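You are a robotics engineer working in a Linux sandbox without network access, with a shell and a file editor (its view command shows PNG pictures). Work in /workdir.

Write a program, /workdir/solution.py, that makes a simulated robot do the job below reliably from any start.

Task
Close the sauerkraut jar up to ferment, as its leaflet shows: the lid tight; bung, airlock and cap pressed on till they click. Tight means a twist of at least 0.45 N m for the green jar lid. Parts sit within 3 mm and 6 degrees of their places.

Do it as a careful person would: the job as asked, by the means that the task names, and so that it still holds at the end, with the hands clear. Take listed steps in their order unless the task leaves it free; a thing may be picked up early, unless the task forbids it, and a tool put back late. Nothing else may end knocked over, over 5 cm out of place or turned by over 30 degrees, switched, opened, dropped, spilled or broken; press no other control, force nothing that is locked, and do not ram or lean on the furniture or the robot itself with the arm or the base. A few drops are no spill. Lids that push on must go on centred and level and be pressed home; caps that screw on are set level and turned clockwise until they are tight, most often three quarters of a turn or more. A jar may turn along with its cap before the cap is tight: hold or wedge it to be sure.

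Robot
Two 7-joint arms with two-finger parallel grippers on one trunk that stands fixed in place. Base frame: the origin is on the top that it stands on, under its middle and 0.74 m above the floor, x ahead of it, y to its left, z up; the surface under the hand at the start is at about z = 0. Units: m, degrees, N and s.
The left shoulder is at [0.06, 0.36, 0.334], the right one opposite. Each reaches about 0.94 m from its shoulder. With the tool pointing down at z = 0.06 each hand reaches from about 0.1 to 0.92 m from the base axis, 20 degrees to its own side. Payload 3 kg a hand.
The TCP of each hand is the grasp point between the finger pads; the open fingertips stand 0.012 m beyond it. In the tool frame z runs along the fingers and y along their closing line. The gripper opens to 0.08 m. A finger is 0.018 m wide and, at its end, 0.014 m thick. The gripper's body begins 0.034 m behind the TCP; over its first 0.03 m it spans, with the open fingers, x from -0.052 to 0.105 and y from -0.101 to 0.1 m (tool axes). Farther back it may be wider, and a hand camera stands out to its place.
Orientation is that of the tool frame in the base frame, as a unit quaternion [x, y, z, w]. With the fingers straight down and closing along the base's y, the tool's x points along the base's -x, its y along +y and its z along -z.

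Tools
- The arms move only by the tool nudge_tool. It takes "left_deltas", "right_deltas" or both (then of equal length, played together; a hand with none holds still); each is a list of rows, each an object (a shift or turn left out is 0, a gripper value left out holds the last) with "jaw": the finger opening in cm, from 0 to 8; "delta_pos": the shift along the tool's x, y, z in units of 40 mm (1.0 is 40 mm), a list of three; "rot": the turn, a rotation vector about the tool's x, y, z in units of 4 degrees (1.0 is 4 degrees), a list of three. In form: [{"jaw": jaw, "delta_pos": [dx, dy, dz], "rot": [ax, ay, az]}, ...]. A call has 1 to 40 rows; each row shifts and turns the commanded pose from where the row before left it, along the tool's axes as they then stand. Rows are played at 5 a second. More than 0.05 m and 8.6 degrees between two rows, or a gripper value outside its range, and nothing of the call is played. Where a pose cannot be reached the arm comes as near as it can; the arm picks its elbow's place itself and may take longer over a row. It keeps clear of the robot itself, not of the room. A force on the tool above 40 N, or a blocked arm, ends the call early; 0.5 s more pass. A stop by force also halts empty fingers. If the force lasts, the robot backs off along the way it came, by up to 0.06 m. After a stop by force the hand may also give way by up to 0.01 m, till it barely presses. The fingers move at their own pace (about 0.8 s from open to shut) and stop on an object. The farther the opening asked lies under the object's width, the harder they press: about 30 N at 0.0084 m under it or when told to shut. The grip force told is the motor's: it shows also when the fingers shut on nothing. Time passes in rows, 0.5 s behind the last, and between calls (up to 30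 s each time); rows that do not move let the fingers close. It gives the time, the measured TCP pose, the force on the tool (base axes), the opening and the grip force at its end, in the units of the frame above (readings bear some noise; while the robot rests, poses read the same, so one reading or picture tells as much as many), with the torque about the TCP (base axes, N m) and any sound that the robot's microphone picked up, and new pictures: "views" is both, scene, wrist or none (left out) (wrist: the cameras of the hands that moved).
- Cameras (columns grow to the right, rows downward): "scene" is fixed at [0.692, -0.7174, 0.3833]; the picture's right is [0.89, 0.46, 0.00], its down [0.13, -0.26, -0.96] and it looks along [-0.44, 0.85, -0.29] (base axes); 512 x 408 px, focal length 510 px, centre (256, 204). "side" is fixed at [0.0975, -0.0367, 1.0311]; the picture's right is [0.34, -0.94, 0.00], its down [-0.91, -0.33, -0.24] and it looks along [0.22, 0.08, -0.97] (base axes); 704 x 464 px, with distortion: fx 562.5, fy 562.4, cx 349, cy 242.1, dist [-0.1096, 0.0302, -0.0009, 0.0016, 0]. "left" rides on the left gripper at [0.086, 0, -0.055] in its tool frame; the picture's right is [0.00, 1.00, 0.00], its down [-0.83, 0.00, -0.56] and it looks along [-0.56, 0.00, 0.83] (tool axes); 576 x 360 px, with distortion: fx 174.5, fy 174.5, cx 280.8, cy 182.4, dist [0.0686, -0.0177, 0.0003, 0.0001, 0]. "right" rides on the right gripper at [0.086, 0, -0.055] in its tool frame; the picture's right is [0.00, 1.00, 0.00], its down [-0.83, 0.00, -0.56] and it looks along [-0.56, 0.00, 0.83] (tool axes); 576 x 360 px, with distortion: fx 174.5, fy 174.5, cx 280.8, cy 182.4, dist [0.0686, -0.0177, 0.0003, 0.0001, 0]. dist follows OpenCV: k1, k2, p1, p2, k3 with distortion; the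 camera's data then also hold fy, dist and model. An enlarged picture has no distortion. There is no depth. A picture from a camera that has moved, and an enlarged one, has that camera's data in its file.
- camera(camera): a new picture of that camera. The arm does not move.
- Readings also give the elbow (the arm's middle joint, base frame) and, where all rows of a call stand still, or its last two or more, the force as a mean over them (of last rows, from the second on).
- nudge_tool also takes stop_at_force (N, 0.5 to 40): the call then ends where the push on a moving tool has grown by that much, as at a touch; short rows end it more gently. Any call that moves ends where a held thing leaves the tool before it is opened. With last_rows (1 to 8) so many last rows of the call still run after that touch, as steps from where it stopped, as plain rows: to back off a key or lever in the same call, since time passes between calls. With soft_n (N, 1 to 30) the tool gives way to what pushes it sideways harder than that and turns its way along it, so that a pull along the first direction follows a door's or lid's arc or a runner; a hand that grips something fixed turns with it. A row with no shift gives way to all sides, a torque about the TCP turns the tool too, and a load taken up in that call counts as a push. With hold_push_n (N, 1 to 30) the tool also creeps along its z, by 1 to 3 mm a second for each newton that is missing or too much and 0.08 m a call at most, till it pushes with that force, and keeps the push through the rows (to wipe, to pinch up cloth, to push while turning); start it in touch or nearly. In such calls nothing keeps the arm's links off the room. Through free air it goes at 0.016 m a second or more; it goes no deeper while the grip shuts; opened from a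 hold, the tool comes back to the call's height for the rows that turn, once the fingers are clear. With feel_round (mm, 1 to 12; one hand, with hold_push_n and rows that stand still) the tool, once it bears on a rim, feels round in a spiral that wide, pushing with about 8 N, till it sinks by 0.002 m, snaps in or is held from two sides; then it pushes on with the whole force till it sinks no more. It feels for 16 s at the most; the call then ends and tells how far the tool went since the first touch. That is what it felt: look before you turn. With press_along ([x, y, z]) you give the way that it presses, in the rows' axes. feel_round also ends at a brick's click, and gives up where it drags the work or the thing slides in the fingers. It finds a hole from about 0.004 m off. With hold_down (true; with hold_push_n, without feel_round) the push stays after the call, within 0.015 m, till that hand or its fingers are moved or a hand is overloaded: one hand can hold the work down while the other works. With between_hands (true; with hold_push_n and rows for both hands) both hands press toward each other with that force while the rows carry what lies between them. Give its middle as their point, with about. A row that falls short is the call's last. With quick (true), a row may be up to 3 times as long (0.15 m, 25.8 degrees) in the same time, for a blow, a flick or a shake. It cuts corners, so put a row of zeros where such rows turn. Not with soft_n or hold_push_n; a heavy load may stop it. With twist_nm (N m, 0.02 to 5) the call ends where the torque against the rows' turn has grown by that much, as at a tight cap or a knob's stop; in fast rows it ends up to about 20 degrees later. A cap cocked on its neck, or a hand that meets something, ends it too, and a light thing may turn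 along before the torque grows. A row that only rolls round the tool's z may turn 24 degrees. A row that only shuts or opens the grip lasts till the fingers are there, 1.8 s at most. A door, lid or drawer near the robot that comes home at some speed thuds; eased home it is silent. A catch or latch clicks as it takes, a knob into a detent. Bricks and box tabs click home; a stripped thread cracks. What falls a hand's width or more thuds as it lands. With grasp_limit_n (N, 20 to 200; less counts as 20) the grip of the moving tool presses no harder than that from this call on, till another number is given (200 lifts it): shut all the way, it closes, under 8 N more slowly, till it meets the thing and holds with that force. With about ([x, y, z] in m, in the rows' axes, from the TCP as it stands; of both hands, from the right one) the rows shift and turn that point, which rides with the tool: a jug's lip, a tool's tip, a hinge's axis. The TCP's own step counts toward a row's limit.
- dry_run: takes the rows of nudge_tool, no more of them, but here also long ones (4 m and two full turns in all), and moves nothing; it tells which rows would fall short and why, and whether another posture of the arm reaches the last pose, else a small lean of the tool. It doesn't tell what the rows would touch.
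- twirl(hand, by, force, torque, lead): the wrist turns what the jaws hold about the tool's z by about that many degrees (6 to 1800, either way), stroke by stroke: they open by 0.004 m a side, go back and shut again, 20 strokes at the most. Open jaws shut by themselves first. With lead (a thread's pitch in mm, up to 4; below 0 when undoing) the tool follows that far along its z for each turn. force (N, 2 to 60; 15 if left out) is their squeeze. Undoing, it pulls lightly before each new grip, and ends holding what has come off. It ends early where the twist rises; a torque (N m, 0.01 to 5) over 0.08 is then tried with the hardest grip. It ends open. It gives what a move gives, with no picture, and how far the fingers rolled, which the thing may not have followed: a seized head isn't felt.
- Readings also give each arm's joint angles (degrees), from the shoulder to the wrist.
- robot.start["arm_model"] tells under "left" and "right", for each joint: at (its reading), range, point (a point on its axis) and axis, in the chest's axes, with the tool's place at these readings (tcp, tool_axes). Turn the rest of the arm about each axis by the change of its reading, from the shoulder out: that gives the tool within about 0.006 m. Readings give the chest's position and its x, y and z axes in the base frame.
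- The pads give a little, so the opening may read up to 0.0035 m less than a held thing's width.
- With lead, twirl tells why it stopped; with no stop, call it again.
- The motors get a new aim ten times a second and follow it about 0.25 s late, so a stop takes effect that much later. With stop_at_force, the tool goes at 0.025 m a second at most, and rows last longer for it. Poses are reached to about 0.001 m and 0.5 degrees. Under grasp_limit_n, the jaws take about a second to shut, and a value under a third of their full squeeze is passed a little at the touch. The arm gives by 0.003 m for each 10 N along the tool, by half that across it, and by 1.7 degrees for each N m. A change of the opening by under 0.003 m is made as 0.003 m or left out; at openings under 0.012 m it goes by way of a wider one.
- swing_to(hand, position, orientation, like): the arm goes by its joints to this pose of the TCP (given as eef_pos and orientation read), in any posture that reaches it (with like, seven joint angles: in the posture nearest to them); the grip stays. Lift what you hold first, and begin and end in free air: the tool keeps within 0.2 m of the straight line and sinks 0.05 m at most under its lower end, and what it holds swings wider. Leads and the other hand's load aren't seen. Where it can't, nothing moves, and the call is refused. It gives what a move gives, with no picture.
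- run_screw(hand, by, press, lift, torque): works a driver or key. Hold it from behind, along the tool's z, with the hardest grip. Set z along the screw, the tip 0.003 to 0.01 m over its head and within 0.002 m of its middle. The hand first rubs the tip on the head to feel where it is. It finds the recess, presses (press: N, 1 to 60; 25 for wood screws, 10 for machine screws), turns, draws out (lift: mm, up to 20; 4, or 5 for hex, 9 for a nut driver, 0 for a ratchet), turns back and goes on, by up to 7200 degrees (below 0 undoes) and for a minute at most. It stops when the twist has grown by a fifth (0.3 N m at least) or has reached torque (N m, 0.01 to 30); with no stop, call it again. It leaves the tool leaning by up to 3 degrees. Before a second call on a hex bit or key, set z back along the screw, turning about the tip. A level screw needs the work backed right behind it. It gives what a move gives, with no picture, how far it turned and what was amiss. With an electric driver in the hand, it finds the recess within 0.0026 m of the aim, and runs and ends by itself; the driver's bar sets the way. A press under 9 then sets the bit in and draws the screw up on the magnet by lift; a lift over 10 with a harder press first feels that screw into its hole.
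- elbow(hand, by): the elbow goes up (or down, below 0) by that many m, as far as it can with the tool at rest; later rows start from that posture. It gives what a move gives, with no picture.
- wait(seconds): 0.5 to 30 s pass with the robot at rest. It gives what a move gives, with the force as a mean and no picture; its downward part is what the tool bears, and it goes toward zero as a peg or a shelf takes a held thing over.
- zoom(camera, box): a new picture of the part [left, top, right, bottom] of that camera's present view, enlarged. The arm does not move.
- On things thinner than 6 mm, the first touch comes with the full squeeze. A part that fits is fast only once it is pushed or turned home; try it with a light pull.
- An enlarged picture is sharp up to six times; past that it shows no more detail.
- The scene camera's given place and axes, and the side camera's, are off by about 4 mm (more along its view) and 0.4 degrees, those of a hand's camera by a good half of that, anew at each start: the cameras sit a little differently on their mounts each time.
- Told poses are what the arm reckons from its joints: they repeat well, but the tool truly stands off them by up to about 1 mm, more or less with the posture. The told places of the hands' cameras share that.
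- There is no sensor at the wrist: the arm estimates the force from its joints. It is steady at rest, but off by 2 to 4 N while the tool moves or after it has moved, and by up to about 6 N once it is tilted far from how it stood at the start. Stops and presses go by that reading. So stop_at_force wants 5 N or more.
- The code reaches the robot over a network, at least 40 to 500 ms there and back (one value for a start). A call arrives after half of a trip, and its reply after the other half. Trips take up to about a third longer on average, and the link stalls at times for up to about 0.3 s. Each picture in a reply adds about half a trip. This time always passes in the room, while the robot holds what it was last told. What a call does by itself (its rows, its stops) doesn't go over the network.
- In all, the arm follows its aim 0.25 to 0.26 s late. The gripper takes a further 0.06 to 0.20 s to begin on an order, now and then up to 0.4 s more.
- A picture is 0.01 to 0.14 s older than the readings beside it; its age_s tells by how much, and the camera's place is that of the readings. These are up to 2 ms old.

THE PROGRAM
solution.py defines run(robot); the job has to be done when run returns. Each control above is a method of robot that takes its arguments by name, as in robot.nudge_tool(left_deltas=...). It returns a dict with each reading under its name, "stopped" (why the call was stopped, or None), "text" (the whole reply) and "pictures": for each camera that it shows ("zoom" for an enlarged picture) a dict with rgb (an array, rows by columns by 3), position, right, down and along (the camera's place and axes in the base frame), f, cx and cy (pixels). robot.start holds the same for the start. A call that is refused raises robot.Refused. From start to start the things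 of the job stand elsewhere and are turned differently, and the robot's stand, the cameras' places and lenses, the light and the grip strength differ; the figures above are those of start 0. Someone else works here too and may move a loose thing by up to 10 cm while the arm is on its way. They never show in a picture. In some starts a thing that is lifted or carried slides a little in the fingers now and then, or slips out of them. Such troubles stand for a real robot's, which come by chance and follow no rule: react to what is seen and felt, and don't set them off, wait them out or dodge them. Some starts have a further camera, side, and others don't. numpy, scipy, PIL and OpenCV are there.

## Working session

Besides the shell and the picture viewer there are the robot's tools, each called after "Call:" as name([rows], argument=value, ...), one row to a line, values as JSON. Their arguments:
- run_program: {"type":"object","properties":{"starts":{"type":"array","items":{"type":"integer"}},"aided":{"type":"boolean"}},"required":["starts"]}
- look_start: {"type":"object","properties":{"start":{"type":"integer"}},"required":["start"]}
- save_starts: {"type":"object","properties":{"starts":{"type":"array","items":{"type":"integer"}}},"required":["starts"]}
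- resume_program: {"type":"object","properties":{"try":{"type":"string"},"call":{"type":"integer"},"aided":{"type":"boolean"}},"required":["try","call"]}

Start 0 reads:
clock: 0.0
left_eef_pos: [0.6779, 0.1727, 0.3698]
left_orientation: [0.0, 1.0, 0.0, 0.0]
left_ft_force: [0.0, 0.0, 0.0]
left_torque: [0.0, 0.0, 0.0]
left_opening: 0.08
left_grip_force: 0.0
left_joint angles: [12.4, 16.1, 5.1, 91.6, -1.5, 72.4, 17.8]
left_elbow: [0.221, 0.317, 0.615]
right_eef_pos: [0.4817, -0.2389, 0.3583]
right_orientation: [0.001, 1.0, 0.0, -0.001]
right_ft_force: [0.0, 0.0, 0.0]
right_torque: [0.0, 0.0, 0.0]
right_opening: 0.08
right_grip_force: 0.0
right_joint angles: [5.4, -20.3, 9.7, 135.9, 3.8, 64.2, 13.0]
right_elbow: [0.0249, -0.349, 0.6589]
chest position: [-0.0, -0.0002, 0.3342]
chest axes: [[1.0, 0.0, 0.0], [0.0, 1.0, 0.0], [0.0, 0.0, 1.0]]
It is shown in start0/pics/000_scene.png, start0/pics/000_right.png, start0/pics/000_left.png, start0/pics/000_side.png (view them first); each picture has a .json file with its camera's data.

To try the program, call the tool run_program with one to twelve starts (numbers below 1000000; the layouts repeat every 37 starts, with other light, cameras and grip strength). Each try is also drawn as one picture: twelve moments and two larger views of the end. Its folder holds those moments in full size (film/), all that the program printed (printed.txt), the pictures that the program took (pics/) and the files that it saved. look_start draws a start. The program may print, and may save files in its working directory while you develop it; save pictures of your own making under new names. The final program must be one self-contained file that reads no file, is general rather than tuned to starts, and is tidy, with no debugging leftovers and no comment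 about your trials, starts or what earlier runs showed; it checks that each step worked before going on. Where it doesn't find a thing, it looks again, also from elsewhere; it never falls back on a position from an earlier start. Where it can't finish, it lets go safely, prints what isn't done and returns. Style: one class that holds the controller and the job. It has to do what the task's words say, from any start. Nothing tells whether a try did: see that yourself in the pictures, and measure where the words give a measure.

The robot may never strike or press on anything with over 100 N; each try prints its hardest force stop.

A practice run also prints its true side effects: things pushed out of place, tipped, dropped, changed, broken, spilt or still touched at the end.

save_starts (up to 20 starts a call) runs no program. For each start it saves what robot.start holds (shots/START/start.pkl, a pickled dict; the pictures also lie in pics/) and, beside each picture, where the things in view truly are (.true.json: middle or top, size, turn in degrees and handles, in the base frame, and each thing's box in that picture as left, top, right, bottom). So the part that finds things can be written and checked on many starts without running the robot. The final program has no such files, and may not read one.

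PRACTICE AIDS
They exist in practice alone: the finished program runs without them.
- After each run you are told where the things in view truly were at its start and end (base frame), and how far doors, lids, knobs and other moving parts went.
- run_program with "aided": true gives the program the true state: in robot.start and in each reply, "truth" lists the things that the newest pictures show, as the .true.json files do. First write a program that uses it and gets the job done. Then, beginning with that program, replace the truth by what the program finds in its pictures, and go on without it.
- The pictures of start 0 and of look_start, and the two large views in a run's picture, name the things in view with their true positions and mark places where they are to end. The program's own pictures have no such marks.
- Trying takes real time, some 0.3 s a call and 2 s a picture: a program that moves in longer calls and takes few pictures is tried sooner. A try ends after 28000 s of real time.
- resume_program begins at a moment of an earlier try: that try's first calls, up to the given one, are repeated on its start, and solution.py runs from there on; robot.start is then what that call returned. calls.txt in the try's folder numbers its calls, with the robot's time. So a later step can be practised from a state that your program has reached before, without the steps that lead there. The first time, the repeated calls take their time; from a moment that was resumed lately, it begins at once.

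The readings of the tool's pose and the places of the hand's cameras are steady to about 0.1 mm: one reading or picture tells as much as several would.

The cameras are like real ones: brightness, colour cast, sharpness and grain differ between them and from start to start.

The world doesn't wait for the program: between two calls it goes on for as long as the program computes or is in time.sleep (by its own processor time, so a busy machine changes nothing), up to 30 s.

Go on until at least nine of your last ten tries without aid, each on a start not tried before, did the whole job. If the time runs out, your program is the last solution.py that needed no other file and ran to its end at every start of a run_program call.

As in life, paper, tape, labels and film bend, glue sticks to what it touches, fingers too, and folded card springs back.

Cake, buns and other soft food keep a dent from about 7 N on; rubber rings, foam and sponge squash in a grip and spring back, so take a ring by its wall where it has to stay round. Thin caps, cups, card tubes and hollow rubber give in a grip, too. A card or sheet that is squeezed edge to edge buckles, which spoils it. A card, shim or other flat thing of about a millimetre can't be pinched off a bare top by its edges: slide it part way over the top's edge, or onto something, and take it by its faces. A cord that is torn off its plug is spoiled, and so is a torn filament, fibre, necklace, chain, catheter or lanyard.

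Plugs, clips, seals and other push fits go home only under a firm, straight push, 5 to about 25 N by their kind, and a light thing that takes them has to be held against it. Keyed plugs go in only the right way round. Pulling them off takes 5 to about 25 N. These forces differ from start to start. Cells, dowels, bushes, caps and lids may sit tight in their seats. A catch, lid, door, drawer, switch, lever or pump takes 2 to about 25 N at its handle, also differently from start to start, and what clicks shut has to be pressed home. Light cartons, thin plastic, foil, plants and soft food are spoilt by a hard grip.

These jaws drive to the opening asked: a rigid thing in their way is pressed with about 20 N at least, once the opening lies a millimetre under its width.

```bash
cd /workdir; ls -laR . | head -50; cat start0/pics/*.json
```

```text
.:
total 16
drwxr-xr-x  4 agent agent 4096 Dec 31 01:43 .
drwxr-xr-x 22 root  root  4096 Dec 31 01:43 ..
drwxr-xr-x  2 agent agent 4096 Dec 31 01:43 pics
drwxr-xr-x  3 agent agent 4096 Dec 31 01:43 start0

./pics:
total 8
drwxr-xr-x 2 agent agent 4096 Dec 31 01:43 .
drwxr-xr-x 4 agent agent 4096 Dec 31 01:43 ..

./start0:
total 12
drwxr-xr-x 3 agent agent 4096 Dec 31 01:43 .
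drwxr-xr-x 4 agent agent 4096 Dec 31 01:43 ..
drwxr-xr-x 2 agent agent 4096 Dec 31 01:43 pics

./start0/pics:
total 1420
drwxr-xr-x 2 agent agent   4096 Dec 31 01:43 .
drwxr-xr-x 3 agent agent   4096 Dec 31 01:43 ..
-rw-r--r-- 1 agent agent    272 Jan  1  1970 000_left.json
-rw-r--r-- 1 agent agent 280192 Jan  1  1970 000_left.png
-rw-r--r-- 1 agent agent    272 Jan  1  1970 000_right.json
-rw-r--r-- 1 agent agent 325691 Jan  1  1970 000_right.png
-rw-r--r-- 1 agent agent    196 Jan  1  1970 000_scene.json
-rw-r--r-- 1 agent agent 333223 Jan  1  1970 000_scene.png
-rw-r--r-- 1 agent agent    277 Jan  1  1970 000_side.json
-rw-r--r-- 1 agent agent 479870 Jan  1  1970 000_side.png
{"position": [0.5923, 0.1721, 0.4247], "right": [-0.0005, 1.0, -0.0004], "down": [0.827, 0.0007, 0.5622], "along": [0.5622, -0.0001, -0.827], "f": 174.5, "cx": 280.8, "cy": 182.4, "fy": 174.5, "dist": [0.0686, -0.0177, 0.0003, 0.0001, 0], "model": "radial", "age_s": 0.02}{"position": [0.3959, -0.2377, 0.4127], "right": [0.0014, 1.0, 0.0], "down": [0.8277, -0.0011, 0.5611], "along": [0.5611, -0.0008, -0.8277], "f": 174.5, "cx": 280.8, "cy": 182.4, "fy": 174.5, "dist": [0.0686, -0.0177, 0.0003, 0.0001, 0], "model": "radial", "age_s": 0.026}{"position": [0.692, -0.7174, 0.3833], "right": [0.8901, 0.4558, 0.0], "down": [0.1329, -0.2595, -0.9566], "along": [-0.436, 0.8514, -0.2915], "f": 510.3, "cx": 256.0, "cy": 204.0, "age_s": 0.114}{"position": [0.0975, -0.0367, 1.0311], "right": [0.3431, -0.9393, 0.0], "down": [-0.9129, -0.3334, -0.2354], "along": [0.2211, 0.0808, -0.9719], "f": 562.5, "cx": 349.0, "cy": 242.1, "fy": 562.4, "dist": [-0.1096, 0.0302, -0.0009, 0.0016, 0], "model": "radial", "age_s": 0.07}
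```

View /workdir/start0/pics/000_scene.png

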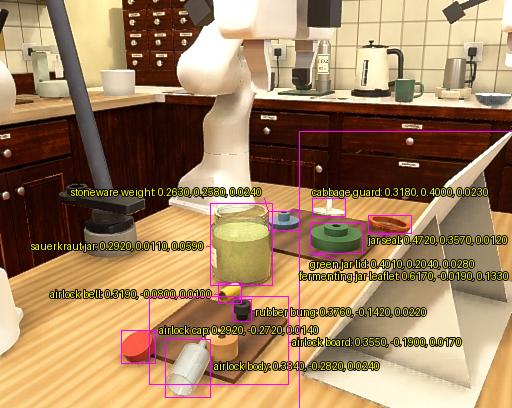

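View /workdir/start0/pics/000_right.png

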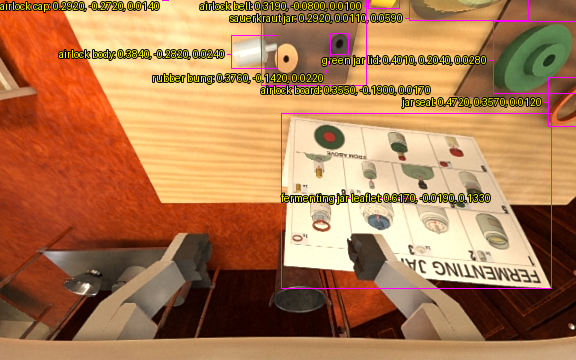

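View /workdir/start0/pics/000_left.png

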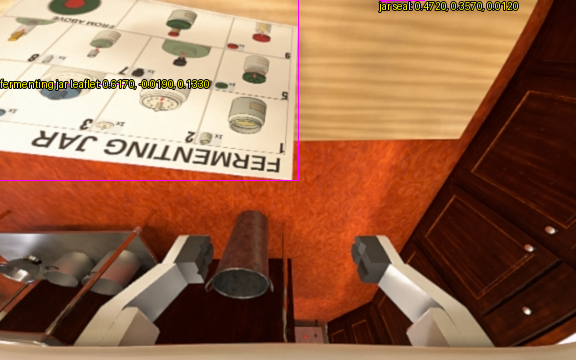

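View /workdir/start0/pics/000_side.png

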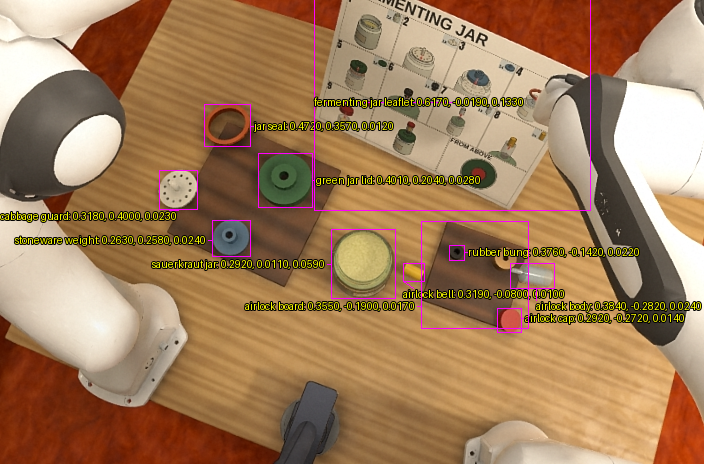

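Call:
save_starts(starts=[0,1,2,3,4,5,6,7,8,9,10,11,12,13,14,15,16,17,18,19])

```text
shots/0: start.pkl, pics/000_scene.true.json, pics/000_right.true.json, pics/000_left.true.json, pics/000_side.true.json
shots/1: start.pkl, pics/000_scene.true.json, pics/000_right.true.json, pics/000_left.true.json, pics/000_side.true.json
shots/2: start.pkl, pics/000_scene.true.json, pics/000_right.true.json, pics/000_left.true.json, pics/000_side.true.json
shots/3: start.pkl, pics/000_scene.true.json, pics/000_right.true.json, pics/000_left.true.json, pics/000_side.true.json
shots/4: start.pkl, pics/000_scene.true.json, pics/000_right.true.json, pics/000_left.true.json, pics/000_side.true.json
shots/5: start.pkl, pics/000_scene.true.json, pics/000_right.true.json, pics/000_left.true.json, pics/000_side.true.json
shots/6: start.pkl, pics/000_scene.true.json, pics/000_right.true.json, pics/000_left.true.json, pics/000_side.true.json
shots/7: start.pkl, pics/000_scene.true.json, pics/000_right.true.json, pics/000_left.true.json, pics/000_side.true.json
shots/8: start.pkl, pics/000_scene.true.json, pics/000_right.true.json, pics/000_left.true.json, pics/000_side.true.json
shots/9: start.pkl, pics/000_scene.true.json, pics/000_right.true.json, pics/000_left.true.json, pics/000_side.true.json
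shots/10: start.pkl, pics/000_scene.true.json, pics/000_right.true.json, pics/000_left.true.json, pics/000_side.true.json
shots/11: start.pkl, pics/000_scene.true.json, pics/000_right.true.json, pics/000_left.true.json, pics/000_side.true.json
shots/12: start.pkl, pics/000_scene.true.json, pics/000_right.true.json, pics/000_left.true.json, pics/000_side.true.json
shots/13: start.pkl, pics/000_scene.true.json, pics/000_right.true.json, pics/000_left.true.json, pics/000_side.true.json
shots/14: start.pkl, pics/000_scene.true.json, pics/000_right.true.json, pics/000_left.true.json, pics/000_side.true.json
shots/15: start.pkl, pics/000_scene.true.json, pics/000_right.true.json, pics/000_left.true.json, pics/000_side.true.json
shots/16: start.pkl, pics/000_scene.true.json, pics/000_right.true.json, pics/000_left.true.json, pics/000_side.true.json
shots/17: start.pkl, pics/000_scene.true.json, pics/000_right.true.json, pics/000_left.true.json, pics/000_side.true.json
shots/18: start.pkl, pics/000_scene.true.json, pics/000_right.true.json, pics/000_left.true.json, pics/000_side.true.json
shots/19: start.pkl, pics/000_scene.true.json, pics/000_right.true.json, pics/000_left.true.json, pics/000_side.true.json
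```

```bash
cd /workdir; ls -R shots | head -40; cat shots/0/pics/*.true.json; nproc; free -g; python3 -c "import cv2, scipy, numpy; print(cv2.__version__, scipy.__version__, numpy.__version__)"; pip list 2>/dev/null
```

```text
shots:
0
1
10
11
12
13
14
15
16
17
18
19
2
3
4
5
6
7
8
9

shots/0:
pics
start.pkl

shots/0/pics:
000_left.json
000_left.png
000_left.true.json
000_right.json
000_right.png
000_right.true.json
000_scene.json
000_scene.png
000_scene.true.json
000_side.json
000_side.png
000_side.true.json

{"time_s": 0.0, "things": [{"name": "sauerkraut jar", "centre": [0.292, 0.011, 0.059], "size": [0.108, 0.108, 0.118], "yaw": -55.0, "tilt": 0, "foot_top_z": [0.0, 0.118]}, {"name": "cabbage guard", "centre": [0.318, 0.4, 0.023], "size": [0.078, 0.078, 0.035], "yaw": 99.0, "tilt": 8, "foot_top_z": [-0.001, 0.047]}, {"name": "stoneware weight", "centre": [0.263, 0.258, 0.024], "size": [0.068, 0.068, 0.029], "yaw": 61.0, "tilt": 0, "foot_top_z": [0.009, 0.038]}, {"name": "jar seal", "centre": [0.472, 0.357, 0.012], "size": [0.092, 0.092, 0.012], "yaw": -106.0, "tilt": 9, "foot_top_z": [-0.003, 0.027], "box": [379, -16, 424, 0]}, {"name": "airlock bell", "centre": [0.319, -0.08, 0.01], "size": [0.021, 0.021, 0.035], "yaw": 173.0, "tilt": 89, "foot_top_z": [-0.004, 0.024]}, {"name": "green jar lid", "centre": [0.401, 0.204, 0.028], "size": [0.101, 0.101, 0.037], "yaw": -136.0, "tilt": 0, "foot_top_z": [0.009, 0.046]}, {"name": "rubber bung", "centre": [0.376, -0.142, 0.022], "size": [0.026, 0.026, 0.025], "yaw": 60.0, "tilt": 0, "foot_top_z": [0.009, 0.034]}, {"name": "airlock body", "centre": [0.384, -0.282, 0.024], "size": [0.036, 0.036, 0.075], "yaw": -30.0, "tilt": 101, "foot_top_z": [-0.004, 0.053]}, {"name": "airlock cap", "centre": [0.292, -0.272, 0.014], "size":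 [0.042, 0.042, 0.013], "yaw": -176.0, "tilt": 21, "foot_top_z": [-0.002, 0.029]}, {"name": "fermenting jar leaflet", "centre": [0.617, -0.019, 0.133], "size": [0.42, 0.193, 0.265], "yaw": -97.0, "tilt": 0, "foot_top_z": [0.0, 0.265], "box": [-34, -15, 298, 180]}, {"name": "airlock board", "centre": [0.355, -0.19, 0.017], "size": [0.16, 0.16, 0.033], "yaw": -90.0, "tilt": 0, "foot_top_z": [0.0, 0.033]}]}{"time_s": 0.0, "things": [{"name": "sauerkraut jar", "centre": [0.292, 0.011, 0.059], "size": [0.108, 0.108, 0.118], "yaw": -55.0, "tilt": 0, "foot_top_z": [0.0, 0.118], "box": [409, -16, 528, 20]}, {"name": "cabbage guard", "centre": [0.318, 0.4, 0.023], "size": [0.078, 0.078, 0.035], "yaw": 99.0, "tilt": 8, "foot_top_z": [-0.001, 0.047]}, {"name": "stoneware weight", "centre": [0.263, 0.258, 0.024], "size": [0.068, 0.068, 0.029], "yaw": 61.0, "tilt": 0, "foot_top_z": [0.009, 0.038]}, {"name": "jar seal", "centre": [0.472, 0.357, 0.012], "size": [0.092, 0.092, 0.012], "yaw": -106.0, "tilt": 9, "foot_top_z": [-0.003, 0.027], "box": [548, 77, 594, 126]}, {"name": "airlock bell", "centre": [0.319, -0.08, 0.01], "size": [0.021, 0.021, 0.035], "yaw": 173.0, "tilt": 89, "foot_top_z": [-0.004, 0.024], "box": [368, -15, 399, 8]}, {"name": "green jar lid", "centre": [0.401, 0.204, 0.028], "size": [0.101, 0.101, 0.037], "yaw": -136.0, "tilt": 0, "foot_top_z": [0.009, 0.046], "box": [493, 21, 577, 93]}, {"name": "rubber bung", "centre": [0.376, -0.142, 0.022], "size": [0.026, 0.026, 0.025], "yaw": 60.0, "tilt": 0, "foot_top_z": [0.009, 0.034], "box": [330, 33, 348, 54]}, {"name": "airlock body", "centre": [0.384, -0.282, 0.024], "size": [0.036, 0.036, 0.075], "yaw": -30.0, "tilt": 101, "foot_top_z": [-0.004, 0.053], "box": [231, 35, 277, 68]}, {"name": "airlock cap", "centre": [0.292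, -0.272, 0.014], "size": [0.042, 0.042, 0.013], "yaw": -176.0, "tilt": 21, "foot_top_z": [-0.002, 0.029], "box": [249, -15, 270, -7]}, {"name": "fermenting jar leaflet", "centre": [0.617, -0.019, 0.133], "size": [0.42, 0.193, 0.265], "yaw": -97.0, "tilt": 0, "foot_top_z": [0.0, 0.265], "box": [281, 113, 551, 288]}, {"name": "airlock board", "centre": [0.355, -0.19, 0.017], "size": [0.16, 0.16, 0.033], "yaw": -90.0, "tilt": 0, "foot_top_z": [0.0, 0.033], "box": [261, -15, 366, 85]}]}{"time_s": 0.0, "things": [{"name": "sauerkraut jar", "centre": [0.292, 0.011, 0.059], "size": [0.108, 0.108, 0.118], "yaw": -55.0, "tilt": 0, "foot_top_z": [0.0, 0.118], "box": [210, 203, 272, 285]}, {"name": "cabbage guard", "centre": [0.318, 0.4, 0.023], "size": [0.078, 0.078, 0.035], "yaw": 99.0, "tilt": 8, "foot_top_z": [-0.001, 0.047], "box": [312, 198, 345, 216]}, {"name": "stoneware weight", "centre": [0.263, 0.258, 0.024], "size": [0.068, 0.068, 0.029], "yaw": 61.0, "tilt": 0, "foot_top_z": [0.009, 0.038], "box": [268, 211, 299, 230]}, {"name": "jar seal", "centre": [0.472, 0.357, 0.012], "size": [0.092, 0.092, 0.012], "yaw": -106.0, "tilt": 9, "foot_top_z": [-0.003, 0.027], "box": [368, 215, 411, 233]}, {"name": "airlock bell", "centre": [0.319, -0.08, 0.01], "size": [0.021, 0.021, 0.035], "yaw": 173.0, "tilt": 89, "foot_top_z": [-0.004, 0.024], "box": [218, 282, 241, 303]}, {"name": "green jar lid", "centre": [0.401, 0.204, 0.028], "size": [0.101, 0.101, 0.037], "yaw": -136.0, "tilt": 0, "foot_top_z": [0.009, 0.046], "box": [310, 222, 362, 253]}, {"name": "rubber bung", "centre": [0.376, -0.142, 0.022], "size": [0.026, 0.026, 0.025], "yaw": 60.0, "tilt": 0, "foot_top_z": [0.009, 0.034], "box": [233, 299, 251, 321]}, {"name": "airlock body", "centre": [0.384, -0.282, 0.024], "size":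 [0.036, 0.036, 0.075], "yaw": -30.0, "tilt": 101, "foot_top_z": [-0.004, 0.053], "box": [165, 339, 210, 397]}, {"name": "airlock cap", "centre": [0.292, -0.272, 0.014], "size": [0.042, 0.042, 0.013], "yaw": -176.0, "tilt": 21, "foot_top_z": [-0.002, 0.029], "box": [121, 330, 155, 363]}, {"name": "fermenting jar leaflet", "centre": [0.617, -0.019, 0.133], "size": [0.42, 0.193, 0.265], "yaw": -97.0, "tilt": 0, "foot_top_z": [0.0, 0.265], "box": [299, 131, 512, 408]}, {"name": "airlock board", "centre": [0.355, -0.19, 0.017], "size": [0.16, 0.16, 0.033], "yaw": -90.0, "tilt": 0, "foot_top_z": [0.0, 0.033], "box": [149, 296, 288, 384]}]}{"time_s": 0.0, "things": [{"name": "sauerkraut jar", "centre": [0.292, 0.011, 0.059], "size": [0.108, 0.108, 0.118], "yaw": -55.0, "tilt": 0, "foot_top_z": [0.0, 0.118], "box": [331, 229, 395, 298]}, {"name": "cabbage guard", "centre": [0.318, 0.4, 0.023], "size": [0.078, 0.078, 0.035], "yaw": 99.0, "tilt": 8, "foot_top_z": [-0.001, 0.047], "box": [159, 170, 197, 209]}, {"name": "stoneware weight", "centre": [0.263, 0.258, 0.024], "size": [0.068, 0.068, 0.029], "yaw": 61.0, "tilt": 0, "foot_top_z": [0.009, 0.038], "box": [212, 220, 250, 256]}, {"name": "jar seal", "centre": [0.472, 0.357, 0.012], "size": [0.092, 0.092, 0.012], "yaw": -106.0, "tilt": 9, "foot_top_z": [-0.003, 0.027], "box": [204, 104, 250, 146]}, {"name": "airlock bell", "centre": [0.319, -0.08, 0.01], "size": [0.021, 0.021, 0.035], "yaw": 173.0, "tilt": 89, "foot_top_z": [-0.004, 0.024], "box": [403, 263, 424, 281]}, {"name": "green jar lid", "centre": [0.401, 0.204, 0.028], "size": [0.101, 0.101, 0.037], "yaw": -136.0, "tilt": 0, "foot_top_z": [0.009, 0.046], "box": [258, 153, 312, 207]}, {"name": "rubber bung", "centre": [0.376, -0.142, 0.022], "size": [0.026, 0.026, 0.025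], "yaw": 60.0, "tilt": 0, "foot_top_z": [0.009, 0.034], "box": [449, 245, 464, 260]}, {"name": "airlock body", "centre": [0.384, -0.282, 0.024], "size": [0.036, 0.036, 0.075], "yaw": -30.0, "tilt": 101, "foot_top_z": [-0.004, 0.053], "box": [510, 263, 554, 288]}, {"name": "airlock cap", "centre": [0.292, -0.272, 0.014], "size": [0.042, 0.042, 0.013], "yaw": -176.0, "tilt": 21, "foot_top_z": [-0.002, 0.029], "box": [497, 308, 521, 332]}, {"name": "fermenting jar leaflet", "centre": [0.617, -0.019, 0.133], "size": [0.42, 0.193, 0.265], "yaw": -97.0, "tilt": 0, "foot_top_z": [0.0, 0.265], "box": [314, -10, 590, 210]}, {"name": "airlock board", "centre": [0.355, -0.19, 0.017], "size": [0.16, 0.16, 0.033], "yaw": -90.0, "tilt": 0, "foot_top_z": [0.0, 0.033], "box": [421, 221, 528, 328]}]}2
               total        used        free      shared  buff/cache   available
Mem:               3           0           3           0           0           3
Swap:              0           0           0
4.12.0 1.16.1 2.3.5
```

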